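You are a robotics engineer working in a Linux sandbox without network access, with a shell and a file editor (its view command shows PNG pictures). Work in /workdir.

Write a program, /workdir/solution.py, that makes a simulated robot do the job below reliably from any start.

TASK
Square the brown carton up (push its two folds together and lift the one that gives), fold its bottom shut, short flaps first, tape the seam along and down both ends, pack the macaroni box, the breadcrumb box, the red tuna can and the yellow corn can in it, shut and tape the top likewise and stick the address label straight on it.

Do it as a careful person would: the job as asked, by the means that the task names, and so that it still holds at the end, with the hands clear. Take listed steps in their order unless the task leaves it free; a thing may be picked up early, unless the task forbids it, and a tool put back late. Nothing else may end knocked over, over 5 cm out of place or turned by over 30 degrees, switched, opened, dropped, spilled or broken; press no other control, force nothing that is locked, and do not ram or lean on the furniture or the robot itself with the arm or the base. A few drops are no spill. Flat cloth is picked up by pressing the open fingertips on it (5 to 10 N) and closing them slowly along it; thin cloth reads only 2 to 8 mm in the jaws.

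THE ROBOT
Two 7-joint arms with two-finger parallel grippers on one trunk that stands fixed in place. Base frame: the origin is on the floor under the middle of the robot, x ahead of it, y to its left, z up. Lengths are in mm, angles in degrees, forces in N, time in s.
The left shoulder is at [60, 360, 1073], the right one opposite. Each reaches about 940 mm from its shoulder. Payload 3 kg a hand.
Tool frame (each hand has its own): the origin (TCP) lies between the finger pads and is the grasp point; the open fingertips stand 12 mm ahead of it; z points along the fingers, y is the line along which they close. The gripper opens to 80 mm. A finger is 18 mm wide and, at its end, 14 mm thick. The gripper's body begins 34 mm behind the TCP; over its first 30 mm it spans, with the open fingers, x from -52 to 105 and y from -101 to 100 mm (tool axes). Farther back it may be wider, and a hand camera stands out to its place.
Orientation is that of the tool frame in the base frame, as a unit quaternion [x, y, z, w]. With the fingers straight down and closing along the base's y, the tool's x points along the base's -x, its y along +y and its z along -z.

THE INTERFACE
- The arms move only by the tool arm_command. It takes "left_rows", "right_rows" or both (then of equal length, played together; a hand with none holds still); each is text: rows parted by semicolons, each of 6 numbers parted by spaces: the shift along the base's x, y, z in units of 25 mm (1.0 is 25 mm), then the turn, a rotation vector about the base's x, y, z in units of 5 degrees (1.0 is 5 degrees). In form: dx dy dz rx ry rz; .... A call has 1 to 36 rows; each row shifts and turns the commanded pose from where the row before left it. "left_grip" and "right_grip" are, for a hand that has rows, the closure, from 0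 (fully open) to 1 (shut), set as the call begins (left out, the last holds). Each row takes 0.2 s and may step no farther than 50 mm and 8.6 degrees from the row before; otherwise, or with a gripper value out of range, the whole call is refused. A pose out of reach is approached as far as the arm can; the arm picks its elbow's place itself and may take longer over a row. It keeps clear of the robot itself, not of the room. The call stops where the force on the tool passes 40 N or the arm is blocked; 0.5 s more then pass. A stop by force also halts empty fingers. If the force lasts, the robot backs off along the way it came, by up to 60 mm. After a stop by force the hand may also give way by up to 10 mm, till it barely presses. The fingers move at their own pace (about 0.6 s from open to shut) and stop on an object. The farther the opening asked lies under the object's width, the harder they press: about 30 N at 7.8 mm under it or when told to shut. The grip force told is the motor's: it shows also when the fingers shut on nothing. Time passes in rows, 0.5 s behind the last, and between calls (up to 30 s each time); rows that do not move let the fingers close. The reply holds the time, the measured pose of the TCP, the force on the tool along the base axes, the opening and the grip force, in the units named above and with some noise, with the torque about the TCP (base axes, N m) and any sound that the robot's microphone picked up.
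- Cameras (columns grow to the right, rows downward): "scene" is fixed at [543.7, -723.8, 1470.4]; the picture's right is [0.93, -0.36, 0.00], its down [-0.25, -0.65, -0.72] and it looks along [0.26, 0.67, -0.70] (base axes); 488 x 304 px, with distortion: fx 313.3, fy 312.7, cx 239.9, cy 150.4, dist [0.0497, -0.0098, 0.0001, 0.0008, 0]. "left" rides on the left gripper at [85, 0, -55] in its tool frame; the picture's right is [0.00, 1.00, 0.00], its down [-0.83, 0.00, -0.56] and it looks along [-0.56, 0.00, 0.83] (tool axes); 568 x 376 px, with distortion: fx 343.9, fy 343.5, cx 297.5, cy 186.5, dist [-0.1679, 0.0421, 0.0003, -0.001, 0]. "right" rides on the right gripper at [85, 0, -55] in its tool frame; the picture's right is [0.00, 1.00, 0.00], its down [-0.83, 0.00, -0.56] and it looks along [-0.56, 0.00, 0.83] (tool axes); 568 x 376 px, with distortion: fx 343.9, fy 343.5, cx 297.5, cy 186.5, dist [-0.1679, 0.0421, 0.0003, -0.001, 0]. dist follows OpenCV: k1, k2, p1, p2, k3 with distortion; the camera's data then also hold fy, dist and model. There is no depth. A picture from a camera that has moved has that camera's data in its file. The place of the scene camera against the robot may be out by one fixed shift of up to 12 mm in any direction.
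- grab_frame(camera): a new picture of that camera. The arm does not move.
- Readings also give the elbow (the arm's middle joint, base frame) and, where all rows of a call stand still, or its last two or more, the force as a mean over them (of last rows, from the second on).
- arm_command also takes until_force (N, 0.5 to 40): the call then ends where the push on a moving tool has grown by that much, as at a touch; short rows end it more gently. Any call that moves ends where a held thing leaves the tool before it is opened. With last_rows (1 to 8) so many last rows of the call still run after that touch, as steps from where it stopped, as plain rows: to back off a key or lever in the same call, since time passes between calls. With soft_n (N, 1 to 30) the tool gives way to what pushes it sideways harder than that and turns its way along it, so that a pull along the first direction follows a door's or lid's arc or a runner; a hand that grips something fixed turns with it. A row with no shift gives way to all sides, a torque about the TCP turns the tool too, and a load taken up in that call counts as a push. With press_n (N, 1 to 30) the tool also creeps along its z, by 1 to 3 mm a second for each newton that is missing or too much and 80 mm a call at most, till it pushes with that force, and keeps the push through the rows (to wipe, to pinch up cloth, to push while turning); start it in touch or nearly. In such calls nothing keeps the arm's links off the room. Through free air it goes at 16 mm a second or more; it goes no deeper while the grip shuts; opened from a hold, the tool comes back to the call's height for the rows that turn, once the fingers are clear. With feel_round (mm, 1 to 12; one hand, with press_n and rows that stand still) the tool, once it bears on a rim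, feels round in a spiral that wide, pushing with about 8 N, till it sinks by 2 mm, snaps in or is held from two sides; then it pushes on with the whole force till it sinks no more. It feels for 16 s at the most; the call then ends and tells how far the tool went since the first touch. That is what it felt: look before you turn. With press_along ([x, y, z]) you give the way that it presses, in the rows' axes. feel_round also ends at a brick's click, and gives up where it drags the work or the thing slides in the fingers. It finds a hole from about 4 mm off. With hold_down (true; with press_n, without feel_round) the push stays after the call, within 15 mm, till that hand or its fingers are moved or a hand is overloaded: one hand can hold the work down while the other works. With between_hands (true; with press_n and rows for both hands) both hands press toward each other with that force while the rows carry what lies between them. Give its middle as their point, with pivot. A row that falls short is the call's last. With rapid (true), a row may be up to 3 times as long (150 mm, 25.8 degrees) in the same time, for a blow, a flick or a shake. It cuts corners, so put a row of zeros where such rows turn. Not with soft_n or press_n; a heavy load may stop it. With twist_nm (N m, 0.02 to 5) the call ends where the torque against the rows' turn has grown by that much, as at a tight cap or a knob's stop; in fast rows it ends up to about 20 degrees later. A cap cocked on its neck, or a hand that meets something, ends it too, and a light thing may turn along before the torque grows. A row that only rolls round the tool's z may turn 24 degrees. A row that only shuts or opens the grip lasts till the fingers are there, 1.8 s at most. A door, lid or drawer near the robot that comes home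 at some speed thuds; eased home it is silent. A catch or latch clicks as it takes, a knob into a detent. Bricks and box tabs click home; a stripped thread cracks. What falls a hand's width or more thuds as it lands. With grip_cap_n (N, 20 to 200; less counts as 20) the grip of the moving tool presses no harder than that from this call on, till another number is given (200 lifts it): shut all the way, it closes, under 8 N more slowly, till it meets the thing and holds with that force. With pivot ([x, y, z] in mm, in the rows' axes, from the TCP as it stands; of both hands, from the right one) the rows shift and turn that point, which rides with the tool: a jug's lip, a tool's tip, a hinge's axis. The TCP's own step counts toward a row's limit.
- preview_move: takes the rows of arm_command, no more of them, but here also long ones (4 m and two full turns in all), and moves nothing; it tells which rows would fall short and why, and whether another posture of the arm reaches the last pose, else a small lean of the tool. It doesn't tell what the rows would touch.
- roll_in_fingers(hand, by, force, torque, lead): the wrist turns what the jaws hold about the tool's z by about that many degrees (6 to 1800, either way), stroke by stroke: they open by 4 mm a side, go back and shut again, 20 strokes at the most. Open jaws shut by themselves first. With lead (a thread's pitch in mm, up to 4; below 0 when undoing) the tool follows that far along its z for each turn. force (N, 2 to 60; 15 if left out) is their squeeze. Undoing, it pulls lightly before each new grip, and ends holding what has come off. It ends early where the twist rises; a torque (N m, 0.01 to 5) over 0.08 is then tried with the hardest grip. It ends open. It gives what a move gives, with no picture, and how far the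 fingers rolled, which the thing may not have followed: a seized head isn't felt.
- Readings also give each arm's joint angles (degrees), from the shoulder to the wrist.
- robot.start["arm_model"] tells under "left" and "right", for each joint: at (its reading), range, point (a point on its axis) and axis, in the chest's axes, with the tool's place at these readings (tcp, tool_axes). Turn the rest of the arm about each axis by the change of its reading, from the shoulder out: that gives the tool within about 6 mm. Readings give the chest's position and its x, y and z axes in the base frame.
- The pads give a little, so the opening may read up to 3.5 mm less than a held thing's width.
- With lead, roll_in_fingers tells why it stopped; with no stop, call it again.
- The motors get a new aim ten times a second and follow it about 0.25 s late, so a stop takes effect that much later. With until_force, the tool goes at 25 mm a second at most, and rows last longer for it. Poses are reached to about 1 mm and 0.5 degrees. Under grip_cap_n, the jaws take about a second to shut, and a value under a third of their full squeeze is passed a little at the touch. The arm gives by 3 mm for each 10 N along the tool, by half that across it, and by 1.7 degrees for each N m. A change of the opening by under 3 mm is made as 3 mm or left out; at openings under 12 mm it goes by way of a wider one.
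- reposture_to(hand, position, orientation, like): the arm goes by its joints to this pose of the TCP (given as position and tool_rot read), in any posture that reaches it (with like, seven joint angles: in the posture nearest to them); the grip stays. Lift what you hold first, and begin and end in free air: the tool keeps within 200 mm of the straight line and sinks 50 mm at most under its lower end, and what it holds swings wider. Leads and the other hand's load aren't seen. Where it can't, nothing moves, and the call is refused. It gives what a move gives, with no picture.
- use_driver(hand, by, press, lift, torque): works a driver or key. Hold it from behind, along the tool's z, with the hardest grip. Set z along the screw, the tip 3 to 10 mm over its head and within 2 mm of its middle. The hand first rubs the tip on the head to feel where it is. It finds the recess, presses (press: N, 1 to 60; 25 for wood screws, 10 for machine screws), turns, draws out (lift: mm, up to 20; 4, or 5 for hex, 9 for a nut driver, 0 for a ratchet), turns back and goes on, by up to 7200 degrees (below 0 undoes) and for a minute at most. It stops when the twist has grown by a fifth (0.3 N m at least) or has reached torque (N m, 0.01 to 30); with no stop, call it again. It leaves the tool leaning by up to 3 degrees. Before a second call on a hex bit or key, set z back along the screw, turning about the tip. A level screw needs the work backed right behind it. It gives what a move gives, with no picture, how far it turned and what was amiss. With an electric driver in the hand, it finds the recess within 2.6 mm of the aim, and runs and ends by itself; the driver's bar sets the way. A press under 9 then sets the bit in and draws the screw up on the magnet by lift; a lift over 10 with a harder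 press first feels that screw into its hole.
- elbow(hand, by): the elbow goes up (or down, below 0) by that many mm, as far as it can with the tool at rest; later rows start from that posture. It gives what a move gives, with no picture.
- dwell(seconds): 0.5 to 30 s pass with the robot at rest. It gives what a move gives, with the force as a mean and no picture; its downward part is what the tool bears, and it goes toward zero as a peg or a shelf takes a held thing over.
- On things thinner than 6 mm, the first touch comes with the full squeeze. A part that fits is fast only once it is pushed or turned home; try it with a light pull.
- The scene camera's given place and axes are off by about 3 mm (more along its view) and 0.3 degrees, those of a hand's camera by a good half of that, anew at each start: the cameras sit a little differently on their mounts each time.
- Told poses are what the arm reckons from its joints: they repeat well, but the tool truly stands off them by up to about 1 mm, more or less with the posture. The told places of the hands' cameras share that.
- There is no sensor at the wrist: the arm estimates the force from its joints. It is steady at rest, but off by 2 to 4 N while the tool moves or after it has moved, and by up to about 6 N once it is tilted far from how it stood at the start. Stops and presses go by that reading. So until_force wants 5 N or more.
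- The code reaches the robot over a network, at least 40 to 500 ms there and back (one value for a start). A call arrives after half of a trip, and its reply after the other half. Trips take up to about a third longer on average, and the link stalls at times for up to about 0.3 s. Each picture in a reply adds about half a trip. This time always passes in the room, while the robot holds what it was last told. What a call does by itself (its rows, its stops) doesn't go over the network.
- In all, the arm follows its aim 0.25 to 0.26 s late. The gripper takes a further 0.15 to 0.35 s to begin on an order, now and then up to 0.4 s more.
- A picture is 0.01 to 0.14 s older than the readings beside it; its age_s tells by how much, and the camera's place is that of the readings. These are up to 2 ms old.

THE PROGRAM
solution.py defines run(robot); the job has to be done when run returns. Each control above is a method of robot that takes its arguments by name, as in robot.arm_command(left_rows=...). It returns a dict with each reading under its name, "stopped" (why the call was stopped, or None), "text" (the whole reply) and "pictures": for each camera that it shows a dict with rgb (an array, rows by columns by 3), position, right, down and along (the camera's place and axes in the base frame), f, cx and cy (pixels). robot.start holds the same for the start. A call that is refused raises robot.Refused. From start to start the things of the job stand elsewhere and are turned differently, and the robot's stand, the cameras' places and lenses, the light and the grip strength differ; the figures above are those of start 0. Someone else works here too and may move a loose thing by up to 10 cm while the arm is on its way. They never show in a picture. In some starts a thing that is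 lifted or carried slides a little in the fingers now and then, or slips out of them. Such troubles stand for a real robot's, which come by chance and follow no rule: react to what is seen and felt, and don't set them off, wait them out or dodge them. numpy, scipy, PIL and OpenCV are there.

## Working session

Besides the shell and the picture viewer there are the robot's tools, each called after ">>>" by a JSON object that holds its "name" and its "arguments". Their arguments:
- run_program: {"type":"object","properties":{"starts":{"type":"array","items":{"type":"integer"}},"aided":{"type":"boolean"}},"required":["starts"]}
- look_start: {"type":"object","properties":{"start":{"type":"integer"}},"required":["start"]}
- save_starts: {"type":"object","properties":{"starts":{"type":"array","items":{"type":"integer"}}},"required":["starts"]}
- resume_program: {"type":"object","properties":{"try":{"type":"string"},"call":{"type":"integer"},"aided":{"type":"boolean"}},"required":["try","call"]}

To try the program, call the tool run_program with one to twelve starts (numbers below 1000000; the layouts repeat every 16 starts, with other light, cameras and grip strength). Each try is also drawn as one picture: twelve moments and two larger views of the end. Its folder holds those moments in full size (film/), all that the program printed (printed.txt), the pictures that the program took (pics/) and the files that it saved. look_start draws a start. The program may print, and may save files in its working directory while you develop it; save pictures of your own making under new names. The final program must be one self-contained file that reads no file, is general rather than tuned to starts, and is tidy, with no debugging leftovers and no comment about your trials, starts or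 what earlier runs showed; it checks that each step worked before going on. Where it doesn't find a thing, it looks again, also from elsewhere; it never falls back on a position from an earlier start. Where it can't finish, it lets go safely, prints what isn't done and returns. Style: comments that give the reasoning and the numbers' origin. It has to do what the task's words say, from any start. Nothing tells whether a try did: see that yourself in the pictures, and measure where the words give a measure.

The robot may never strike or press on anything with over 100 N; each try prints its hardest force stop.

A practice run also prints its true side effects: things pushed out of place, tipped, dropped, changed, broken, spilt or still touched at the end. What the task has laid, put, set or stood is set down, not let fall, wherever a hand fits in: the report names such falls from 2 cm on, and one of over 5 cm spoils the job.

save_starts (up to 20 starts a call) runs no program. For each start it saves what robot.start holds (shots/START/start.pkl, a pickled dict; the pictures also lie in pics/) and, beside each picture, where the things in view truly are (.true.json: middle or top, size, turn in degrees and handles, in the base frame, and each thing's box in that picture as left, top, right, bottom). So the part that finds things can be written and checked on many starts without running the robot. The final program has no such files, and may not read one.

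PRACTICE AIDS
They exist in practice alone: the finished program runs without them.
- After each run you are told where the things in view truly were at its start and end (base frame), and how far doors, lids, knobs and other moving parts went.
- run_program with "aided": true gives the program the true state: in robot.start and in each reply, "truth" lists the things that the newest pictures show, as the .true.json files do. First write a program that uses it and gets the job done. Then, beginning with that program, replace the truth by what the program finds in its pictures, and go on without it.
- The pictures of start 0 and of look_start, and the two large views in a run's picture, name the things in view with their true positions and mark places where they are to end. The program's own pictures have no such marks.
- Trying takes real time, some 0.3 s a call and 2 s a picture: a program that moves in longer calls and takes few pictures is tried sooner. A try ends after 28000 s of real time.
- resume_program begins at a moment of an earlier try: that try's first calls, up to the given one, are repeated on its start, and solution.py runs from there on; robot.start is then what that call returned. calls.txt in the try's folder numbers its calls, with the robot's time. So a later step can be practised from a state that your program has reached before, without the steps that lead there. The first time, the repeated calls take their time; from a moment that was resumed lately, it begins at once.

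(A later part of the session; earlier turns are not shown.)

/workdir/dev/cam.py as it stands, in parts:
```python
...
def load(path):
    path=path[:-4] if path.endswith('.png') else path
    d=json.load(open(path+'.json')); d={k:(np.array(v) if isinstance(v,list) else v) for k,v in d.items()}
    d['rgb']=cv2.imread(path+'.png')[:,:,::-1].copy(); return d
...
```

>>> {"name": "run_program", "arguments": {"starts": [712,713,714,715,716,719,721,722,723,724,726,727]}}

```text
start 712: the program ran to its end; ended at 862 s after 361 calls; force stops 0; side effects: none; picture: runs/108_start712/film.png
truly, at the start (base frame, mm): brown carton middle [706.0, -48.0, 752.0], turned -94.0 degrees; macaroni box middle [913.0, -88.0, 770.0], turned 174.0 degrees; brown carton inside top [661.0, -44.0, 828.0], turned -94.0 degrees; breadcrumb box middle [882.0, -182.0, 767.0], turned 9.0 degrees; red tuna can middle [649.0, 137.0, 769.0], turned 130.0 degrees; yellow corn can middle [915.0, 127.0, 771.0], turned 164.0 degrees; address label middle [756.0, 235.0, 825.0], turned -74.0 degrees; brown carton back bottom flap middle [606.0, -190.0, 761.0], turned to 0.0 degrees (shut 90.0, open 0.0); label feeder middle [781.0, 242.0, 787.0], turned -74.0 degrees; brown carton back wall middle [694.0, -197.0, 761.0], turned to 178.0 degrees (shut 90.0, open 0.0); brown carton left bottom flap middle [624.0, -6.0, 758.0], turned to 0.0 degrees (shut 90.0, open 0.0); brown carton front bottom flap middle [617.0, -41.0, 752.0], turned to 0.0 degrees (shut 90.0, open 0.0); brown carton left wall middle [708.0, -13.0, 758.0], turned to 2.0 degrees (shut 90.0, open 0.0); brown carton back top flap middle [783.0, -204.0, 761.0], turned to 0.0 degrees (shut 90.0, open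 0.0); brown carton left top flap middle [793.0, -19.0, 758.0], turned to 0.0 degrees (shut 90.0, open 0.0); brown carton front top flap middle [794.0, -54.0, 752.0], turned to 0.0 degrees (shut 90.0, open 0.0)
truly, at the end (base frame, mm): brown carton middle [677.0, -120.0, 802.0], turned 179.0 degrees; address label middle [674.0, -6.0, 855.0], turned -92.0 degrees; brown carton right top flap middle [602.0, -40.0, 849.0], turned to 89.9 degrees (shut 90.0, open 0.0); brown carton back top flap middle [674.0, -5.0, 853.0], turned to 90.2 degrees (shut 90.0, open 0.0); brown carton front top flap middle [678.0, -82.0, 853.0], turned to 90.2 degrees (shut 90.0, open 0.0); brown carton right wall middle [564.0, -40.0, 802.0], turned to 87.8 degrees (shut 90.0, open 0.0); brown carton back wall middle [675.0, 34.0, 802.0], turned to 92.2 degrees (shut 90.0, open 0.0); brown carton left top flap middle [750.0, -46.0, 849.0], turned to 89.9 degrees (shut 90.0, open 0.0); brown carton left wall middle [788.0, -46.0, 802.0], turned to 87.8 degrees (shut 90.0, open 0.0); label feeder middle [781.0, 242.0, 787.0], turned -74.0 degrees
truly, parts that move: brown carton back bottom flap turns from 90 (shut) to 0 (open) degrees: 0 at the start, -63.3 to 90.3 on the way, 90 at the end; brown carton back wall turns from 90 (shut) to 0 (open) degrees: 178 at the start, 45 to 178 on the way, 92.2 at the end; brown carton left bottom flap turns from 90 (shut) to 0 (open) degrees: 0 at the start, 0 to 126.9 on the way, 89.7 at the end; brown carton front bottom flap turns from 90 (shut) to 0 (open) degrees: 0 at the start, -62.9 to 90.3 on the way, 90 at the end; brown carton left wall turns from 90 (shut) to 0 (open) degrees: 2 at the start, 2 to 135 on the way, 87.8 at the end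; brown carton back top flap turns from 90 (shut) to 0 (open) degrees: 0 at the start, -82.6 to 90.3 on the way, 90.2 at the end; brown carton left top flap turns from 90 (shut) to 0 (open) degrees: 0 at the start, 0 to 114.2 on the way, 89.9 at the end; brown carton front top flap turns from 90 (shut) to 0 (open) degrees: 0 at the start, -81.7 to 90.3 on the way, 90.2 at the end
The carton is packed, taped and labelled.

start 713: the program ran to its end; ended at 907 s after 369 calls; force stops 0; side effects: none; picture: runs/108_start713/film.png
truly, at the start (base frame, mm): brown carton middle [723.0, -200.0, 752.0], turned -101.0 degrees; macaroni box middle [915.0, -171.0, 770.0], turned -85.0 degrees; brown carton inside top [679.0, -191.0, 828.0], turned -101.0 degrees; breadcrumb box middle [902.0, -356.0, 767.0], turned -27.0 degrees; red tuna can middle [761.0, -2.0, 769.0], turned -95.0 degrees; yellow corn can middle [658.0, 84.0, 771.0], turned -166.0 degrees; address label middle [905.0, 82.0, 825.0], turned -79.0 degrees; brown carton back bottom flap middle [608.0, -330.0, 761.0], turned to 0.0 degrees (shut 90.0, open 0.0); brown carton back wall middle [695.0, -347.0, 761.0], turned to 178.0 degrees (shut 90.0, open 0.0); brown carton right wall middle [688.0, -382.0, 754.0], turned to 2.0 degrees (shut 90.0, open 0.0); brown carton front bottom flap middle [636.0, -183.0, 752.0], turned to 0.0 degrees (shut 90.0, open 0.0); brown carton left bottom flap middle [646.0, -149.0, 758.0], turned to 0.0 degrees (shut 90.0, open 0.0); brown carton back top flap middle [782.0, -364.0, 761.0], turned to 0.0 degrees (shut 90.0, open 0.0); brown carton left wall middle [730.0, -165.0, 758.0], turned to 2.0 degrees (shut 90.0, open 0.0); red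 tape gun middle [746.0, -553.0, 779.0], turned 11.0 degrees; brown carton front top flap middle [810.0, -217.0, 752.0], turned to 0.0 degrees (shut 90.0, open 0.0)
truly, at the end (base frame, mm): brown carton middle [672.0, -249.0, 802.0], turned 179.0 degrees; address label middle [669.0, -137.0, 855.0], turned -91.0 degrees; brown carton right top flap middle [597.0, -168.0, 849.0], turned to 89.9 degrees (shut 90.0, open 0.0); brown carton back top flap middle [668.0, -133.0, 853.0], turned to 90.2 degrees (shut 90.0, open 0.0); brown carton front top flap middle [673.0, -210.0, 853.0], turned to 90.2 degrees (shut 90.0, open 0.0); brown carton right wall middle [558.0, -169.0, 802.0], turned to 87.5 degrees (shut 90.0, open 0.0); brown carton back wall middle [669.0, -95.0, 802.0], turned to 92.5 degrees (shut 90.0, open 0.0); brown carton left top flap middle [744.0, -175.0, 849.0], turned to 89.9 degrees (shut 90.0, open 0.0); brown carton left wall middle [782.0, -174.0, 802.0], turned to 87.5 degrees (shut 90.0, open 0.0)
truly, parts that move: brown carton back bottom flap turns from 90 (shut) to 0 (open) degrees: 0 at the start, -62.5 to 90.3 on the way, 90 at the end; brown carton back wall turns from 90 (shut) to 0 (open) degrees: 178 at the start, 45 to 178 on the way, 92.5 at the end; brown carton right wall turns from 90 (shut) to 0 (open) degrees: 2 at the start, 2 to 135 on the way, 87.5 at the end; brown carton front bottom flap turns from 90 (shut) to 0 (open) degrees: 0 at the start, -63.5 to 90.3 on the way, 90 at the end; brown carton left bottom flap turns from 90 (shut) to 0 (open) degrees: 0 at the start, 0 to 124.8 on the way, 89.7 at the end; brown carton back top flap turns from 90 (shut) to 0 (open) degrees: 0 at the start, -82.1 to 90.3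 on the way, 90.2 at the end; brown carton left wall turns from 90 (shut) to 0 (open) degrees: 2 at the start, 2 to 135 on the way, 87.5 at the end; brown carton front top flap turns from 90 (shut) to 0 (open) degrees: 0 at the start, -82.8 to 90.3 on the way, 90.2 at the end
The carton is packed, taped and labelled.

start 714: the program ran to its end; ended at 890 s after 380 calls; force stops 0; side effects: none; picture: runs/108_start714/film.png
truly, at the start (base frame, mm): brown carton middle [723.0, -175.0, 752.0], turned -90.0 degrees; macaroni box middle [918.0, -100.0, 770.0], turned -87.0 degrees; brown carton inside top [678.0, -175.0, 828.0], turned -90.0 degrees; breadcrumb box middle [916.0, -215.0, 767.0], turned -178.0 degrees; red tuna can middle [691.0, 9.0, 769.0], turned -167.0 degrees; yellow corn can middle [601.0, -8.0, 771.0], turned 174.0 degrees; address label middle [848.0, 95.0, 825.0], turned -90.0 degrees; label feeder middle [874.0, 95.0, 787.0], turned -90.0 degrees; brown carton back bottom flap middle [634.0, -325.0, 761.0], turned to 0.0 degrees (shut 90.0, open 0.0); brown carton back wall middle [723.0, -325.0, 761.0], turned to 178.0 degrees (shut 90.0, open 0.0); brown carton left bottom flap middle [638.0, -140.0, 758.0], turned to 0.0 degrees (shut 90.0, open 0.0); brown carton left wall middle [723.0, -140.0, 758.0], turned to 2.0 degrees (shut 90.0, open 0.0); brown carton front bottom flap middle [634.0, -175.0, 752.0], turned to 0.0 degrees (shut 90.0, open 0.0); red tape gun middle [747.0, -546.0, 779.0], turned 10.0 degrees; brown carton back top flap middle [812.0, -325.0, 761.0], turned to 0.0 degrees (shut 90.0, open 0.0); brown carton left top flap middle [808.0, -140.0, 758.0], turned to 0.0 degrees (shut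 90.0, open 0.0)
truly, at the end (base frame, mm): brown carton middle [677.0, -251.0, 802.0], turned 179.0 degrees; address label middle [673.0, -140.0, 855.0], turned -91.0 degrees; brown carton right top flap middle [602.0, -172.0, 849.0], turned to 89.9 degrees (shut 90.0, open 0.0); brown carton back top flap middle [673.0, -136.0, 853.0], turned to 90.2 degrees (shut 90.0, open 0.0); brown carton front top flap middle [678.0, -213.0, 853.0], turned to 90.2 degrees (shut 90.0, open 0.0); brown carton right wall middle [564.0, -172.0, 802.0], turned to 87.7 degrees (shut 90.0, open 0.0); brown carton back wall middle [674.0, -98.0, 802.0], turned to 92.3 degrees (shut 90.0, open 0.0); brown carton left top flap middle [749.0, -177.0, 849.0], turned to 89.9 degrees (shut 90.0, open 0.0); brown carton left wall middle [788.0, -176.0, 802.0], turned to 87.7 degrees (shut 90.0, open 0.0)
truly, parts that move: brown carton back bottom flap turns from 90 (shut) to 0 (open) degrees: 0 at the start, -62.9 to 90.3 on the way, 90 at the end; brown carton back wall turns from 90 (shut) to 0 (open) degrees: 178 at the start, 45 to 178 on the way, 92.3 at the end; brown carton left bottom flap turns from 90 (shut) to 0 (open) degrees: 0 at the start, 0 to 127.8 on the way, 89.7 at the end; brown carton left wall turns from 90 (shut) to 0 (open) degrees: 2 at the start, 2 to 135 on the way, 87.7 at the end; brown carton front bottom flap turns from 90 (shut) to 0 (open) degrees: 0 at the start, -63.5 to 90.3 on the way, 90 at the end; brown carton back top flap turns from 90 (shut) to 0 (open) degrees: 0 at the start, -83 to 90.3 on the way, 90.2 at the end; brown carton left top flap turns from 90 (shut) to 0 (open) degrees: 0 at the start, 0 to 113 on the way, 89.9 at the end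; brown carton front top flap turns from 90 (shut) to 0 (open) degrees: 0 at the start, -83.5 to 90.3 on the way, 90.2 at the end
The carton is packed, taped and labelled.

start 715: the program ran to its end; ended at 849 s after 337 calls; force stops 0; side effects: none; picture: runs/108_start715/film.png
truly, at the start (base frame, mm): brown carton middle [723.0, -125.0, 752.0], turned -90.0 degrees; macaroni box middle [917.0, -98.0, 770.0], turned 162.0 degrees; brown carton inside top [678.0, -125.0, 828.0], turned -90.0 degrees; breadcrumb box middle [922.0, -239.0, 767.0], turned 145.0 degrees; red tuna can middle [578.0, 109.0, 769.0], turned 2.0 degrees; yellow corn can middle [645.0, 199.0, 771.0], turned 38.0 degrees; address label middle [848.0, 145.0, 825.0], turned -90.0 degrees; brown carton back bottom flap middle [634.0, -275.0, 761.0], turned to 0.0 degrees (shut 90.0, open 0.0); brown carton right bottom flap middle [638.0, -310.0, 754.0], turned to -0.0 degrees (shut 90.0, open 0.0); brown carton back wall middle [723.0, -275.0, 761.0], turned to 178.0 degrees (shut 90.0, open 0.0); brown carton right wall middle [723.0, -311.0, 754.0], turned to 2.0 degrees (shut 90.0, open 0.0); brown carton front bottom flap middle [634.0, -125.0, 752.0], turned to 0.0 degrees (shut 90.0, open 0.0); brown carton left bottom flap middle [638.0, -90.0, 758.0], turned to 0.0 degrees (shut 90.0, open 0.0); label feeder middle [874.0, 145.0, 787.0], turned -90.0 degrees; red tape gun middle [747.0, -496.0, 779.0], turned 10.0 degrees; brown carton right top flap middle [808.0, -310.0, 754.0], turned to -0.0 degrees (shut 90.0, open 0.0)
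truly, at the end (base frame, mm): brown carton middle [676.0, -204.0, 802.0], turned 178.0 degrees; address label middle [674.0, -93.0, 855.0], turned -92.0 degrees; brown carton right top flap middle [602.0, -124.0, 849.0], turned to 89.9 degrees (shut 90.0, open 0.0); brown carton back top flap middle [673.0, -89.0, 853.0], turned to 90.2 degrees (shut 90.0, open 0.0); brown carton front top flap middle [677.0, -166.0, 853.0], turned to 90.2 degrees (shut 90.0, open 0.0); brown carton right wall middle [563.0, -124.0, 802.0], turned to 87.5 degrees (shut 90.0, open 0.0); brown carton back wall middle [674.0, -50.0, 802.0], turned to 92.5 degrees (shut 90.0, open 0.0); brown carton left top flap middle [749.0, -131.0, 849.0], turned to 89.9 degrees (shut 90.0, open 0.0); brown carton back bottom flap middle [673.0, -89.0, 752.0], turned to 90.0 degrees (shut 90.0, open 0.0); brown carton left wall middle [787.0, -130.0, 802.0], turned to 87.5 degrees (shut 90.0, open 0.0)
truly, parts that move: brown carton back bottom flap turns from 90 (shut) to 0 (open) degrees: 0 at the start, -63.3 to 90.3 on the way, 90 at the end; brown carton right bottom flap turns from 90 (shut) to 0 (open) degrees: -0 at the start, -1.5 to 127.7 on the way, 89.7 at the end; brown carton back wall turns from 90 (shut) to 0 (open) degrees: 178 at the start, 45 to 178 on the way, 92.5 at the end; brown carton right wall turns from 90 (shut) to 0 (open) degrees: 2 at the start, 2 to 135 on the way, 87.5 at the end; brown carton front bottom flap turns from 90 (shut) to 0 (open) degrees: 0 at the start, -63.7 to 90.3 on the way, 90 at the end; brown carton left bottom flap turns from 90 (shut) to 0 (open) degrees: 0 at the start, 0 to 123.3 on the way, 89.7 at the end; brown carton right top flap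 turns from 90 (shut) to 0 (open) degrees: -0 at the start, -0.7 to 115.2 on the way, 89.9 at the end; brown carton back top flap turns from 90 (shut) to 0 (open) degrees: 0 at the start, -83.1 to 90.3 on the way, 90.2 at the end
The carton is packed, taped and labelled.

start 716: the program ran to its end; ended at 930 s after 365 calls; force stops 0; side effects: none; picture: runs/108_start716/film.png
truly, at the start (base frame, mm): brown carton middle [709.0, -301.0, 752.0], turned -71.0 degrees; macaroni box middle [929.0, -192.0, 770.0], turned -105.0 degrees; brown carton inside top [667.0, -316.0, 828.0], turned -71.0 degrees; breadcrumb box middle [927.0, -381.0, 767.0], turned -129.0 degrees; red tuna can middle [639.0, -111.0, 769.0], turned 110.0 degrees; yellow corn can middle [671.0, 27.0, 771.0], turned -119.0 degrees; address label middle [875.0, -5.0, 825.0], turned -88.0 degrees; brown carton left bottom flap middle [618.0, -296.0, 758.0], turned to 0.0 degrees (shut 90.0, open 0.0); brown carton front bottom flap middle [626.0, -330.0, 752.0], turned to 0.0 degrees (shut 90.0, open 0.0); brown carton back bottom flap middle [675.0, -472.0, 761.0], turned to 0.0 degrees (shut 90.0, open 0.0); brown carton right bottom flap middle [690.0, -504.0, 754.0], turned to -0.0 degrees (shut 90.0, open 0.0); brown carton left wall middle [698.0, -268.0, 758.0], turned to 2.0 degrees (shut 90.0, open 0.0); brown carton back wall middle [759.0, -443.0, 761.0], turned to 178.0 degrees (shut 90.0, open 0.0)
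truly, at the end (base frame, mm): brown carton middle [668.0, -252.0, 802.0], turned 179.0 degrees; address label middle [666.0, -142.0, 855.0], turned -91.0 degrees; brown carton right top flap middle [593.0, -172.0, 849.0], turned to 89.9 degrees (shut 90.0, open 0.0); brown carton back top flap middle [665.0, -137.0, 853.0], turned to 90.2 degrees (shut 90.0, open 0.0); brown carton front top flap middle [669.0, -214.0, 853.0], turned to 90.2 degrees (shut 90.0, open 0.0); brown carton right wall middle [555.0, -173.0, 802.0], turned to 87.5 degrees (shut 90.0, open 0.0); brown carton back wall middle [665.0, -99.0, 802.0], turned to 92.5 degrees (shut 90.0, open 0.0); brown carton left top flap middle [741.0, -179.0, 849.0], turned to 89.9 degrees (shut 90.0, open 0.0); brown carton left wall middle [779.0, -178.0, 802.0], turned to 87.5 degrees (shut 90.0, open 0.0)
truly, parts that move: brown carton left bottom flap turns from 90 (shut) to 0 (open) degrees: 0 at the start, 0 to 126.4 on the way, 89.7 at the end; brown carton front bottom flap turns from 90 (shut) to 0 (open) degrees: 0 at the start, -63.8 to 90.3 on the way, 90 at the end; brown carton back bottom flap turns from 90 (shut) to 0 (open) degrees: 0 at the start, -63 to 90.3 on the way, 90 at the end; brown carton right bottom flap turns from 90 (shut) to 0 (open) degrees: -0 at the start, -1.3 to 128.2 on the way, 89.7 at the end; brown carton left wall turns from 90 (shut) to 0 (open) degrees: 2 at the start, 2 to 135 on the way, 87.5 at the end; brown carton back wall turns from 90 (shut) to 0 (open) degrees: 178 at the start, 45 to 178 on the way, 92.5 at the end; brown carton left top flap turns from 90 (shut) to 0 (open) degrees: 0 at the start, 0 to 117.2 on the way, 89.9 at the end; brown carton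 front top flap turns from 90 (shut) to 0 (open) degrees: 0 at the start, -83.1 to 90.3 on the way, 90.2 at the end
The carton is packed, taped and labelled.

start 719: the program ran to its end; ended at 1001 s after 367 calls; force stops 0; side effects: none; picture: runs/108_start719/film.png
truly, at the start (base frame, mm): brown carton middle [711.0, -248.0, 752.0], turned -105.0 degrees; macaroni box middle [895.0, -99.0, 770.0], turned -86.0 degrees; brown carton inside top [668.0, -236.0, 828.0], turned -105.0 degrees; breadcrumb box middle [905.0, -250.0, 767.0], turned -78.0 degrees; red tuna can middle [766.0, -46.0, 769.0], turned 28.0 degrees; yellow corn can middle [737.0, 47.0, 771.0], turned 3.0 degrees; address label middle [878.0, 41.0, 825.0], turned -83.0 degrees; brown carton back bottom flap middle [587.0, -370.0, 761.0], turned to 0.0 degrees (shut 90.0, open 0.0); brown carton back wall middle [673.0, -393.0, 761.0], turned to 178.0 degrees (shut 90.0, open 0.0); brown carton front bottom flap middle [625.0, -225.0, 752.0], turned to 0.0 degrees (shut 90.0, open 0.0); brown carton left bottom flap middle [638.0, -192.0, 758.0], turned to 0.0 degrees (shut 90.0, open 0.0); brown carton back top flap middle [759.0, -415.0, 761.0], turned to 0.0 degrees (shut 90.0, open 0.0); brown carton left wall middle [720.0, -214.0, 758.0], turned to 2.0 degrees (shut 90.0, open 0.0); brown carton front top flap middle [797.0, -270.0, 752.0], turned to 0.0 degrees (shut 90.0, open 0.0); brown carton left top flap middle [802.0, -235.0, 758.0], turned to 0.0 degrees (shut 90.0, open 0.0); label feeder middle [904.0, 44.0, 787.0], turned -83.0 degrees
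truly, at the end (base frame, mm): brown carton middle [670.0, -251.0, 802.0], turned 178.0 degrees; address label middle [667.0, -140.0, 855.0], turned -92.0 degrees; brown carton right top flap middle [595.0, -171.0, 849.0], turned to 89.8 degrees (shut 90.0, open 0.0); brown carton back top flap middle [666.0, -135.0, 853.0], turned to 90.2 degrees (shut 90.0, open 0.0); brown carton front top flap middle [671.0, -213.0, 853.0], turned to 90.2 degrees (shut 90.0, open 0.0); brown carton right wall middle [557.0, -171.0, 802.0], turned to 87.5 degrees (shut 90.0, open 0.0); brown carton back wall middle [667.0, -97.0, 802.0], turned to 92.5 degrees (shut 90.0, open 0.0); brown carton left top flap middle [742.0, -178.0, 849.0], turned to 89.8 degrees (shut 90.0, open 0.0); brown carton left wall middle [780.0, -177.0, 802.0], turned to 87.5 degrees (shut 90.0, open 0.0)
truly, parts that move: brown carton back bottom flap turns from 90 (shut) to 0 (open) degrees: 0 at the start, -62.5 to 90.3 on the way, 90 at the end; brown carton back wall turns from 90 (shut) to 0 (open) degrees: 178 at the start, 45 to 178 on the way, 92.5 at the end; brown carton front bottom flap turns from 90 (shut) to 0 (open) degrees: 0 at the start, -62.8 to 90.3 on the way, 90 at the end; brown carton left bottom flap turns from 90 (shut) to 0 (open) degrees: 0 at the start, 0 to 124.9 on the way, 89.7 at the end; brown carton back top flap turns from 90 (shut) to 0 (open) degrees: 0 at the start, -81.9 to 90.3 on the way, 90.2 at the end; brown carton left wall turns from 90 (shut) to 0 (open) degrees: 2 at the start, 2 to 135 on the way, 87.5 at the end; brown carton front top flap turns from 90 (shut) to 0 (open) degrees: 0 at the start, -81.6 to 90.3 on the way, 90.2 at the end; brown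 carton left top flap turns from 90 (shut) to 0 (open) degrees: 0 at the start, 0 to 112.7 on the way, 89.8 at the end
The carton is packed, taped and labelled.

start 721: the program ran to its end; ended at 912 s after 381 calls; force stops 0; side effects: none; picture: runs/108_start721/film.png
truly, at the start (base frame, mm): brown carton middle [723.0, -275.0, 752.0], turned -90.0 degrees; macaroni box middle [915.0, -227.0, 770.0], turned -168.0 degrees; brown carton inside top [678.0, -275.0, 828.0], turned -90.0 degrees; breadcrumb box middle [909.0, -411.0, 767.0], turned -99.0 degrees; red tuna can middle [589.0, -2.0, 769.0], turned 174.0 degrees; yellow corn can middle [741.0, -17.0, 771.0], turned 44.0 degrees; address label middle [848.0, -5.0, 825.0], turned -90.0 degrees; brown carton back bottom flap middle [634.0, -425.0, 761.0], turned to 0.0 degrees (shut 90.0, open 0.0); brown carton front bottom flap middle [634.0, -275.0, 752.0], turned to 0.0 degrees (shut 90.0, open 0.0); brown carton left bottom flap middle [638.0, -240.0, 758.0], turned to 0.0 degrees (shut 90.0, open 0.0); brown carton back wall middle [723.0, -425.0, 761.0], turned to 178.0 degrees (shut 90.0, open 0.0); brown carton left wall middle [723.0, -240.0, 758.0], turned to 2.0 degrees (shut 90.0, open 0.0); brown carton right wall middle [723.0, -460.0, 754.0], turned to 2.0 degrees (shut 90.0, open 0.0); brown carton back top flap middle [812.0, -425.0, 761.0], turned to 0.0 degrees (shut 90.0, open 0.0); brown carton front top flap middle [812.0, -275.0, 752.0], turned to 0.0 degrees (shut 90.0, open 0.0); brown carton left top flap middle [808.0, -240.0, 758.0], turned to 0.0 degrees (shut 90.0, open 0.0)
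truly, at the end (base frame, mm): brown carton middle [679.0, -253.0, 802.0], turned 178.0 degrees; address label middle [678.0, -143.0, 855.0], turned -92.0 degrees; brown carton right top flap middle [604.0, -172.0, 849.0], turned to 89.9 degrees (shut 90.0, open 0.0); brown carton back top flap middle [676.0, -137.0, 853.0], turned to 90.2 degrees (shut 90.0, open 0.0); brown carton front top flap middle [680.0, -214.0, 853.0], turned to 90.2 degrees (shut 90.0, open 0.0); brown carton right wall middle [566.0, -173.0, 802.0], turned to 87.7 degrees (shut 90.0, open 0.0); brown carton back wall middle [677.0, -99.0, 802.0], turned to 92.3 degrees (shut 90.0, open 0.0); brown carton left top flap middle [752.0, -179.0, 849.0], turned to 89.9 degrees (shut 90.0, open 0.0); brown carton left wall middle [790.0, -179.0, 802.0], turned to 87.7 degrees (shut 90.0, open 0.0)
truly, parts that move: brown carton back bottom flap turns from 90 (shut) to 0 (open) degrees: 0 at the start, -62.3 to 90.3 on the way, 90 at the end; brown carton front bottom flap turns from 90 (shut) to 0 (open) degrees: 0 at the start, -64.4 to 90.3 on the way, 90 at the end; brown carton left bottom flap turns from 90 (shut) to 0 (open) degrees: 0 at the start, 0 to 121.9 on the way, 89.7 at the end; brown carton back wall turns from 90 (shut) to 0 (open) degrees: 178 at the start, 45 to 178 on the way, 92.3 at the end; brown carton left wall turns from 90 (shut) to 0 (open) degrees: 2 at the start, 2 to 135 on the way, 87.7 at the end; brown carton right wall turns from 90 (shut) to 0 (open) degrees: 2 at the start, 2 to 135 on the way, 87.7 at the end; brown carton back top flap turns from 90 (shut) to 0 (open) degrees: 0 at the start, -81.6 to 90.3 on the way, 90.2 at the end; brown carton front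 top flap turns from 90 (shut) to 0 (open) degrees: 0 at the start, -84.1 to 90.3 on the way, 90.2 at the end
The right hand has lost what it held.
The carton is packed, taped and labelled.

start 722: the program ran to its end; ended at 898 s after 337 calls; force stops 0; side effects: none; picture: runs/108_start722/film.png
truly, at the start (base frame, mm): brown carton middle [688.0, -141.0, 752.0], turned -74.0 degrees; macaroni box middle [721.0, 25.0, 770.0], turned 3.0 degrees; brown carton inside top [646.0, -153.0, 828.0], turned -74.0 degrees; breadcrumb box middle [924.0, -219.0, 767.0], turned 150.0 degrees; red tuna can middle [631.0, 216.0, 769.0], turned 33.0 degrees; yellow corn can middle [762.0, 115.0, 771.0], turned -27.0 degrees; address label middle [879.0, 51.0, 825.0], turned -105.0 degrees; brown carton back bottom flap middle [646.0, -310.0, 761.0], turned to 0.0 degrees (shut 90.0, open 0.0); brown carton right bottom flap middle [659.0, -342.0, 754.0], turned to -0.0 degrees (shut 90.0, open 0.0); brown carton front bottom flap middle [603.0, -166.0, 752.0], turned to 0.0 degrees (shut 90.0, open 0.0); brown carton left bottom flap middle [597.0, -131.0, 758.0], turned to 0.0 degrees (shut 90.0, open 0.0); brown carton back wall middle [731.0, -284.0, 761.0], turned to 178.0 degrees (shut 90.0, open 0.0); brown carton right wall middle [741.0, -318.0, 754.0], turned to 2.0 degrees (shut 90.0, open 0.0); brown carton left wall middle [678.0, -107.0, 758.0], turned to 2.0 degrees (shut 90.0, open 0.0); brown carton back top flap middle [816.0, -259.0, 761.0], turned to 0.0 degrees (shut 90.0, open 0.0); red tape gun middle [776.0, -485.0, 779.0], turned 14.0 degrees
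truly, at the end (base frame, mm): brown carton middle [678.0, -219.0, 802.0], turned 179.0 degrees; address label middle [676.0, -109.0, 855.0], turned -91.0 degrees; brown carton right top flap middle [603.0, -139.0, 849.0], turned to 89.9 degrees (shut 90.0, open 0.0); brown carton back top flap middle [674.0, -104.0, 853.0], turned to 90.2 degrees (shut 90.0, open 0.0); brown carton front top flap middle [679.0, -181.0, 853.0], turned to 90.2 degrees (shut 90.0, open 0.0); brown carton right wall middle [565.0, -140.0, 802.0], turned to 87.5 degrees (shut 90.0, open 0.0); brown carton back wall middle [675.0, -66.0, 802.0], turned to 92.5 degrees (shut 90.0, open 0.0); brown carton left top flap middle [750.0, -146.0, 849.0], turned to 89.9 degrees (shut 90.0, open 0.0); brown carton left wall middle [789.0, -145.0, 802.0], turned to 87.5 degrees (shut 90.0, open 0.0)
truly, parts that move: brown carton back bottom flap turns from 90 (shut) to 0 (open) degrees: 0 at the start, -63.4 to 90.3 on the way, 90 at the end; brown carton right bottom flap turns from 90 (shut) to 0 (open) degrees: -0 at the start, -0.4 to 126.2 on the way, 89.7 at the end; brown carton front bottom flap turns from 90 (shut) to 0 (open) degrees: 0 at the start, -64 to 90.3 on the way, 90 at the end; brown carton left bottom flap turns from 90 (shut) to 0 (open) degrees: 0 at the start, 0 to 127.8 on the way, 89.7 at the end; brown carton back wall turns from 90 (shut) to 0 (open) degrees: 178 at the start, 45 to 178 on the way, 92.5 at the end; brown carton right wall turns from 90 (shut) to 0 (open) degrees: 2 at the start, 2 to 135 on the way, 87.5 at the end; brown carton left wall turns from 90 (shut) to 0 (open) degrees: 2 at the start, 2 to 135 on the way, 87.5 at the end; brown carton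 back top flap turns from 90 (shut) to 0 (open) degrees: 0 at the start, -82.3 to 90.3 on the way, 90.2 at the end
The carton is packed, taped and labelled.

start 723: the program ran to its end; ended at 933 s after 357 calls; force stops 0; side effects: none; picture: runs/108_start723/film.png
truly, at the start (base frame, mm): brown carton middle [723.0, -25.0, 752.0], turned -90.0 degrees; macaroni box middle [893.0, 37.0, 770.0], turned 79.0 degrees; brown carton inside top [678.0, -25.0, 828.0], turned -90.0 degrees; breadcrumb box middle [928.0, -194.0, 767.0], turned -89.0 degrees; red tuna can middle [689.0, 276.0, 769.0], turned 143.0 degrees; yellow corn can middle [588.0, 251.0, 771.0], turned 16.0 degrees; address label middle [848.0, 245.0, 825.0], turned -90.0 degrees; brown carton back bottom flap middle [634.0, -175.0, 761.0], turned to 0.0 degrees (shut 90.0, open 0.0); brown carton right bottom flap middle [638.0, -210.0, 754.0], turned to -0.0 degrees (shut 90.0, open 0.0); brown carton front bottom flap middle [634.0, -25.0, 752.0], turned to 0.0 degrees (shut 90.0, open 0.0); brown carton left bottom flap middle [638.0, 10.0, 758.0], turned to 0.0 degrees (shut 90.0, open 0.0); brown carton back wall middle [723.0, -175.0, 761.0], turned to 178.0 degrees (shut 90.0, open 0.0); brown carton right wall middle [723.0, -211.0, 754.0], turned to 2.0 degrees (shut 90.0, open 0.0); brown carton left wall middle [723.0, 10.0, 758.0], turned to 2.0 degrees (shut 90.0, open 0.0); label feeder middle [874.0, 245.0, 787.0], turned -90.0 degrees; brown carton back top flap middle [812.0, -175.0, 761.0], turned to 0.0 degrees (shut 90.0, open 0.0)
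truly, at the end (base frame, mm): brown carton middle [666.0, -97.0, 802.0], turned 178.0 degrees; address label middle [665.0, 15.0, 855.0], turned -92.0 degrees; brown carton right top flap middle [592.0, -16.0, 849.0], turned to 89.9 degrees (shut 90.0, open 0.0); brown carton back top flap middle [664.0, 18.0, 853.0], turned to 90.2 degrees (shut 90.0, open 0.0); brown carton front top flap middle [668.0, -59.0, 853.0], turned to 90.2 degrees (shut 90.0, open 0.0); brown carton right wall middle [554.0, -16.0, 802.0], turned to 87.5 degrees (shut 90.0, open 0.0); brown carton back wall middle [666.0, 56.0, 802.0], turned to 92.5 degrees (shut 90.0, open 0.0); brown carton left top flap middle [740.0, -25.0, 849.0], turned to 89.9 degrees (shut 90.0, open 0.0); brown carton left wall middle [778.0, -24.0, 802.0], turned to 87.5 degrees (shut 90.0, open 0.0)
truly, parts that move: brown carton back bottom flap turns from 90 (shut) to 0 (open) degrees: 0 at the start, -63.4 to 90.3 on the way, 90 at the end; brown carton right bottom flap turns from 90 (shut) to 0 (open) degrees: -0 at the start, -1.2 to 126.1 on the way, 89.7 at the end; brown carton front bottom flap turns from 90 (shut) to 0 (open) degrees: 0 at the start, -63.3 to 90.3 on the way, 90 at the end; brown carton left bottom flap turns from 90 (shut) to 0 (open) degrees: 0 at the start, 0 to 127.9 on the way, 89.7 at the end; brown carton back wall turns from 90 (shut) to 0 (open) degrees: 178 at the start, 45 to 178 on the way, 92.5 at the end; brown carton right wall turns from 90 (shut) to 0 (open) degrees: 2 at the start, 2 to 135 on the way, 87.5 at the end; brown carton left wall turns from 90 (shut) to 0 (open) degrees: 2 at the start, 2 to 135 on the way, 87.5 at the end; brown carton back top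 flap turns from 90 (shut) to 0 (open) degrees: 0 at the start, -82.7 to 90.3 on the way, 90.2 at the end
The carton is packed, taped and labelled.

start 724: the program ran to its end; ended at 974 s after 359 calls; force stops 0; side effects: none; picture: runs/108_start724/film.png
truly, at the start (base frame, mm): macaroni box middle [924.0, -263.0, 770.0], turned -142.0 degrees; brown carton inside top [678.0, -325.0, 828.0], turned -90.0 degrees; breadcrumb box middle [924.0, -450.0, 767.0], turned 175.0 degrees; red tuna can middle [765.0, -9.0, 769.0], turned 10.0 degrees; yellow corn can middle [605.0, -130.0, 771.0], turned -32.0 degrees; address label middle [848.0, -55.0, 825.0], turned -90.0 degrees; brown carton front bottom flap middle [634.0, -325.0, 752.0], turned to 0.0 degrees (shut 90.0, open 0.0); brown carton left bottom flap middle [638.0, -290.0, 758.0], turned to 0.0 degrees (shut 90.0, open 0.0); brown carton back bottom flap middle [634.0, -475.0, 761.0], turned to 0.0 degrees (shut 90.0, open 0.0); brown carton right bottom flap middle [638.0, -510.0, 754.0], turned to -0.0 degrees (shut 90.0, open 0.0); brown carton left wall middle [723.0, -290.0, 758.0], turned to 2.0 degrees (shut 90.0, open 0.0); brown carton back wall middle [723.0, -475.0, 761.0], turned to 178.0 degrees (shut 90.0, open 0.0); brown carton left top flap middle [808.0, -290.0, 758.0], turned to 0.0 degrees (shut 90.0, open 0.0); brown carton front top flap middle [812.0, -325.0, 752.0], turned to 0.0 degrees (shut 90.0, open 0.0)
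truly, at the end (base frame, mm): brown carton middle [670.0, -268.0, 802.0], turned 178.0 degrees; address label middle [665.0, -156.0, 855.0], turned -92.0 degrees; brown carton right top flap middle [595.0, -188.0, 849.0], turned to 89.9 degrees (shut 90.0, open 0.0); brown carton back top flap middle [667.0, -153.0, 853.0], turned to 90.2 degrees (shut 90.0, open 0.0); brown carton front top flap middle [671.0, -230.0, 853.0], turned to 90.2 degrees (shut 90.0, open 0.0); brown carton right wall middle [557.0, -188.0, 802.0], turned to 87.6 degrees (shut 90.0, open 0.0); brown carton back wall middle [668.0, -114.0, 802.0], turned to 92.4 degrees (shut 90.0, open 0.0); brown carton left top flap middle [743.0, -195.0, 849.0], turned to 89.9 degrees (shut 90.0, open 0.0); brown carton left wall middle [781.0, -194.0, 802.0], turned to 87.6 degrees (shut 90.0, open 0.0)
truly, parts that move: brown carton front bottom flap turns from 90 (shut) to 0 (open) degrees: 0 at the start, -63.6 to 90.3 on the way, 90 at the end; brown carton left bottom flap turns from 90 (shut) to 0 (open) degrees: 0 at the start, 0 to 126.6 on the way, 89.7 at the end; brown carton back bottom flap turns from 90 (shut) to 0 (open) degrees: 0 at the start, -63.2 to 90.3 on the way, 90 at the end; brown carton right bottom flap turns from 90 (shut) to 0 (open) degrees: -0 at the start, -1.3 to 126.4 on the way, 89.7 at the end; brown carton left wall turns from 90 (shut) to 0 (open) degrees: 2 at the start, 2 to 135 on the way, 87.6 at the end; brown carton back wall turns from 90 (shut) to 0 (open) degrees: 178 at the start, 45 to 178 on the way, 92.4 at the end; brown carton left top flap turns from 90 (shut) to 0 (open) degrees: 0 at the start, 0 to 113.7 on the way, 89.9 at the end; brown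 carton front top flap turns from 90 (shut) to 0 (open) degrees: 0 at the start, -82.6 to 90.3 on the way, 90.2 at the end
The carton is packed, taped and labelled.

start 726: the program ran to its end; ended at 993 s after 360 calls; force stops 0; side effects: none; picture: runs/108_start726/film.png
truly, at the start (base frame, mm): brown carton middle [661.0, -131.0, 752.0], turned -73.0 degrees; macaroni box middle [926.0, -165.0, 770.0], turned 75.0 degrees; brown carton inside top [618.0, -144.0, 828.0], turned -73.0 degrees; breadcrumb box middle [920.0, -310.0, 767.0], turned 9.0 degrees; red tuna can middle [783.0, 64.0, 769.0], turned -161.0 degrees; yellow corn can middle [700.0, 169.0, 771.0], turned -120.0 degrees; address label middle [888.0, 78.0, 825.0], turned -92.0 degrees; brown carton back bottom flap middle [619.0, -300.0, 761.0], turned to 0.0 degrees (shut 90.0, open 0.0); brown carton left top flap middle [732.0, -73.0, 758.0], turned to 0.0 degrees (shut 90.0, open 0.0); label feeder middle [914.0, 77.0, 787.0], turned -92.0 degrees; brown carton left wall middle [651.0, -97.0, 758.0], turned to 2.0 degrees (shut 90.0, open 0.0); brown carton front bottom flap middle [576.0, -156.0, 752.0], turned to 0.0 degrees (shut 90.0, open 0.0); brown carton left bottom flap middle [570.0, -122.0, 758.0], turned to 0.0 degrees (shut 90.0, open 0.0); brown carton back wall middle [704.0, -275.0, 761.0], turned to 178.0 degrees (shut 90.0, open 0.0); brown carton front top flap middle [746.0, -106.0, 752.0], turned to 0.0 degrees (shut 90.0, open 0.0); brown carton back top flap middle [789.0, -249.0, 761.0], turned to 0.0 degrees (shut 90.0, open 0.0)
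truly, at the end (base frame, mm): brown carton middle [677.0, -203.0, 802.0], turned 179.0 degrees; address label middle [676.0, -91.0, 855.0], turned -91.0 degrees; brown carton right top flap middle [602.0, -123.0, 849.0], turned to 89.9 degrees (shut 90.0, open 0.0); brown carton back top flap middle [673.0, -88.0, 853.0], turned to 90.2 degrees (shut 90.0, open 0.0); brown carton front top flap middle [678.0, -165.0, 853.0], turned to 90.2 degrees (shut 90.0, open 0.0); brown carton right wall middle [564.0, -124.0, 802.0], turned to 87.4 degrees (shut 90.0, open 0.0); brown carton back wall middle [674.0, -50.0, 802.0], turned to 92.6 degrees (shut 90.0, open 0.0); brown carton left top flap middle [749.0, -130.0, 849.0], turned to 89.9 degrees (shut 90.0, open 0.0); brown carton left wall middle [787.0, -129.0, 802.0], turned to 87.4 degrees (shut 90.0, open 0.0)
truly, parts that move: brown carton back bottom flap turns from 90 (shut) to 0 (open) degrees: 0 at the start, -62.2 to 90.3 on the way, 90 at the end; brown carton left top flap turns from 90 (shut) to 0 (open) degrees: 0 at the start, 0 to 113.1 on the way, 89.9 at the end; brown carton left wall turns from 90 (shut) to 0 (open) degrees: 2 at the start, 2 to 135 on the way, 87.4 at the end; brown carton front bottom flap turns from 90 (shut) to 0 (open) degrees: 0 at the start, -63.7 to 90.3 on the way, 90 at the end; brown carton left bottom flap turns from 90 (shut) to 0 (open) degrees: 0 at the start, 0 to 122.8 on the way, 89.7 at the end; brown carton back wall turns from 90 (shut) to 0 (open) degrees: 178 at the start, 45 to 178 on the way, 92.6 at the end; brown carton front top flap turns from 90 (shut) to 0 (open) degrees: 0 at the start, -83.7 to 90.3 on the way, 90.2 at the end; brown carton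 back top flap turns from 90 (shut) to 0 (open) degrees: 0 at the start, -83.1 to 90.3 on the way, 90.2 at the end
The carton is packed, taped and labelled.

start 727: the program ran to its end; ended at 926 s after 398 calls; force stops 0; side effects: none; picture: runs/108_start727/film.png
truly, at the start (base frame, mm): brown carton middle [735.0, -298.0, 752.0], turned -92.0 degrees; macaroni box middle [924.0, -173.0, 770.0], turned -70.0 degrees; brown carton inside top [690.0, -297.0, 828.0], turned -92.0 degrees; breadcrumb box middle [925.0, -389.0, 767.0], turned 1.0 degrees; red tuna can middle [634.0, -107.0, 769.0], turned 131.0 degrees; yellow corn can middle [668.0, 37.0, 771.0], turned -89.0 degrees; address label middle [839.0, -8.0, 825.0], turned -85.0 degrees; brown carton back bottom flap middle [641.0, -445.0, 761.0], turned to 0.0 degrees (shut 90.0, open 0.0); brown carton right bottom flap middle [644.0, -480.0, 754.0], turned to -0.0 degrees (shut 90.0, open 0.0); brown carton front bottom flap middle [646.0, -295.0, 752.0], turned to 0.0 degrees (shut 90.0, open 0.0); brown carton back wall middle [730.0, -448.0, 761.0], turned to 178.0 degrees (shut 90.0, open 0.0); brown carton right wall middle [729.0, -483.0, 754.0], turned to 2.0 degrees (shut 90.0, open 0.0); brown carton left bottom flap middle [651.0, -260.0, 758.0], turned to 0.0 degrees (shut 90.0, open 0.0); brown carton left wall middle [736.0, -263.0, 758.0], turned to 2.0 degrees (shut 90.0, open 0.0); brown carton back top flap middle [819.0, -451.0, 761.0], turned to 0.0 degrees (shut 90.0, open 0.0); red tape gun middle [751.0, -632.0, 779.0], turned 17.0 degrees
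truly, at the end (base frame, mm): brown carton middle [679.0, -252.0, 802.0], turned 178.0 degrees; address label middle [674.0, -140.0, 855.0], turned -92.0 degrees; brown carton right top flap middle [604.0, -171.0, 849.0], turned to 89.9 degrees (shut 90.0, open 0.0); brown carton back top flap middle [676.0, -136.0, 853.0], turned to 90.2 degrees (shut 90.0, open 0.0); brown carton front top flap middle [680.0, -213.0, 853.0], turned to 90.2 degrees (shut 90.0, open 0.0); brown carton right wall middle [566.0, -171.0, 802.0], turned to 87.5 degrees (shut 90.0, open 0.0); brown carton back wall middle [677.0, -98.0, 802.0], turned to 92.5 degrees (shut 90.0, open 0.0); brown carton left top flap middle [752.0, -179.0, 849.0], turned to 89.9 degrees (shut 90.0, open 0.0); brown carton left wall middle [790.0, -178.0, 802.0], turned to 87.5 degrees (shut 90.0, open 0.0)
truly, parts that move: brown carton back bottom flap turns from 90 (shut) to 0 (open) degrees: 0 at the start, -63.2 to 90.3 on the way, 90 at the end; brown carton right bottom flap turns from 90 (shut) to 0 (open) degrees: -0 at the start, -2.5 to 127.8 on the way, 89.7 at the end; brown carton front bottom flap turns from 90 (shut) to 0 (open) degrees: 0 at the start, -63.3 to 90.3 on the way, 90 at the end; brown carton back wall turns from 90 (shut) to 0 (open) degrees: 178 at the start, 45 to 178 on the way, 92.5 at the end; brown carton right wall turns from 90 (shut) to 0 (open) degrees: 2 at the start, 2 to 135 on the way, 87.5 at the end; brown carton left bottom flap turns from 90 (shut) to 0 (open) degrees: 0 at the start, 0 to 127.7 on the way, 89.7 at the end; brown carton left wall turns from 90 (shut) to 0 (open) degrees: 2 at the start, 2 to 135 on the way, 87.5 at the end; brown carton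 back top flap turns from 90 (shut) to 0 (open) degrees: 0 at the start, -83.7 to 90.3 on the way, 90.2 at the end
The left hand has lost what it held.
The left hand has lost what it held.
The carton is packed, taped and labelled.
```

```bash
cd /workdir && cp solution.py /tmp/final_v6.py && python3 dev/ends.py 108; python3 - <<'E'
import re
s=open('/workdir/solution.py').read()
print([m for m in re.findall(r'\bopen\(|\btruth\b|pickle|imwrite|imread|\.save\(|np\.load|json|\bstart \d+|\brun \d+|\btrial|layout|debug|TODO',s)])
print(re.findall(r'print\(.*',s))
E
python3 -m pyflakes solution.py 2>&1 | head
```

```text
[]
["print('The %s hand has lost what it held.' % empty[0])", "print('The tape gun fell and was not put back: %s.' % trouble)", "print('Could not %s: %s.' % (name, trouble))", "print('Not done: %s.' % '; '.join(name for name, _ in steps[done:]))", "print('The carton is packed, taped and labelled.')"]
python3.13: No module named pyflakes
```

View /tmp/ends.png

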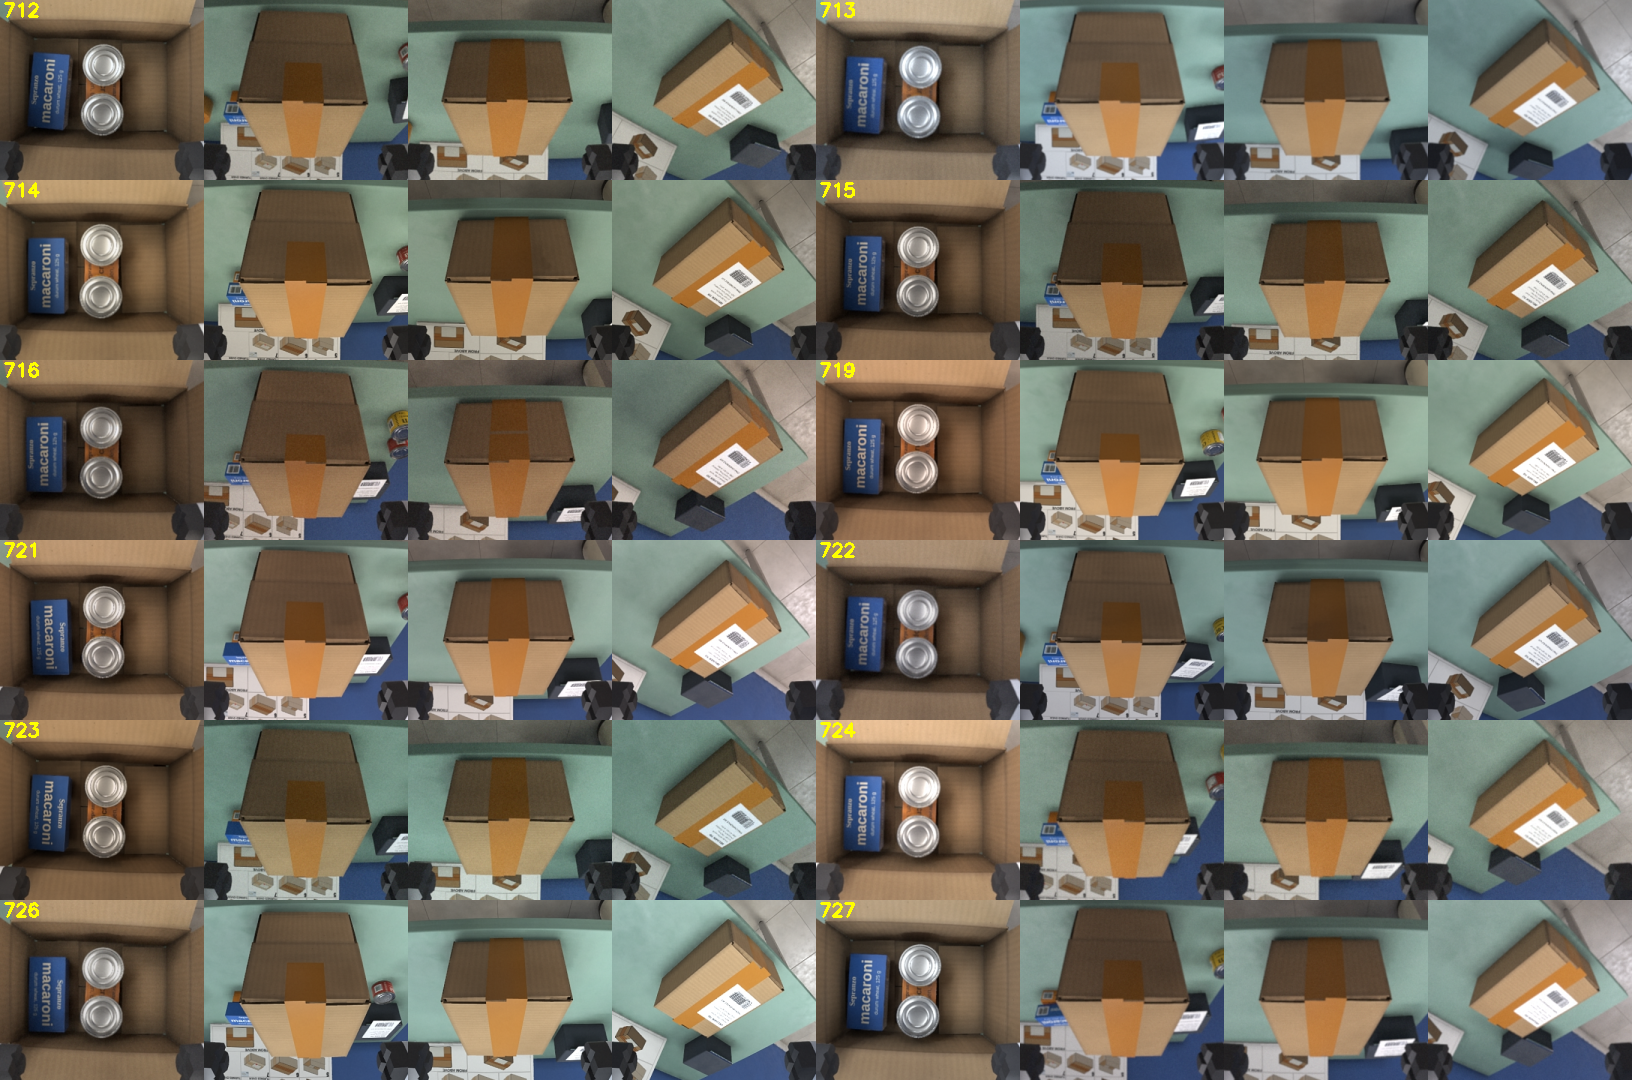

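```bash
cd /workdir && grep -n "def shows_tape" -A32 src/d_find.py; cat > /tmp/t6.py <<'E'
import glob,json,cv2,numpy as np,os
def meta(f): return json.load(open(f[:-4]+'.json'))
rows=[]
for d in sorted(glob.glob('/workdir/runs/108_start*')):
    pics=sorted(glob.glob(d+'/pics/*_right.png'))
    near=[i for i,f in enumerate(pics) if abs(meta(f)['along'][2]+0.574)<0.08 and meta(f)['along'][0]>0.7]
    row=[]
    for i in (near[0],near[-1]):
        im=cv2.imread(pics[i-1]); row.append(cv2.resize(im,None,fx=.45,fy=.45,interpolation=cv2.INTER_AREA))
    cv2.putText(row[0],d.split('start')[-1],(3,16),0,0.6,(0,255,255),2)
    rows.append(np.hstack(row))
cv2.imwrite('/tmp/far.png',np.vstack([np.hstack(rows[i:i+3]) for i in range(0,12,3)]))
E
python3 /tmp/t6.py
```

```text
202:def shows_tape(views, carton):
203-    """Whether tape lies all along the seam and down both ends. It is warmer in tone than the card on
204-    either side of it by 0.3 or more, except where it glares, so the best view of each place counts."""
205-    end = LENGTH / 2 + CARD
206-    places = [(x, 0, Z) for x in range(-100, 101, 25)] + [(s * end, z, s * X) for s in (-1, 1) for z in (-12, -25, -35)]
207-
208-    def contrast(view, x, z, normal):
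209-        points = np.array([[carton.point(x, side * y, z) for y in (4, 8, 12, 36, 42, 48) for side in (-1, 1)]])
210-        pixels = view.project(points)
211-        if unit(view.position - points[0, 0]) @ carton.rot @ normal < 0.2 or view.sample(view.open, pixels).min() < 0.9:
212-            return 0
213-        warmth = view.sample(view.warmth, pixels)[0]
214-        return np.median(warmth[:6]) - np.median(warmth[6:])
215-
216-    return all(max(contrast(view, *place) for view in views) > 0.15 for place in places)
217-
218-
219-def area_inside(view, carton, colour, height):
220-    """How many square mm of a colour show inside the open carton, this far over its floor."""
221-    xs, ys = np.arange(-LENGTH / 2, LENGTH / 2), np.arange(-WIDTH / 2, WIDTH / 2)
222-    plan = np.stack(np.broadcast_arrays(xs[:, None], ys, height - WALL), -1) @ carton.rot.T + carton.origin
223-    seen = view.sample(view.masks[colour] * view.open, view.project(plan)) > 0.5
224-    return cv2.morphologyEx(np.uint8(seen), cv2.MORPH_OPEN, np.ones((7, 7))).sum()      # without specks and print
```

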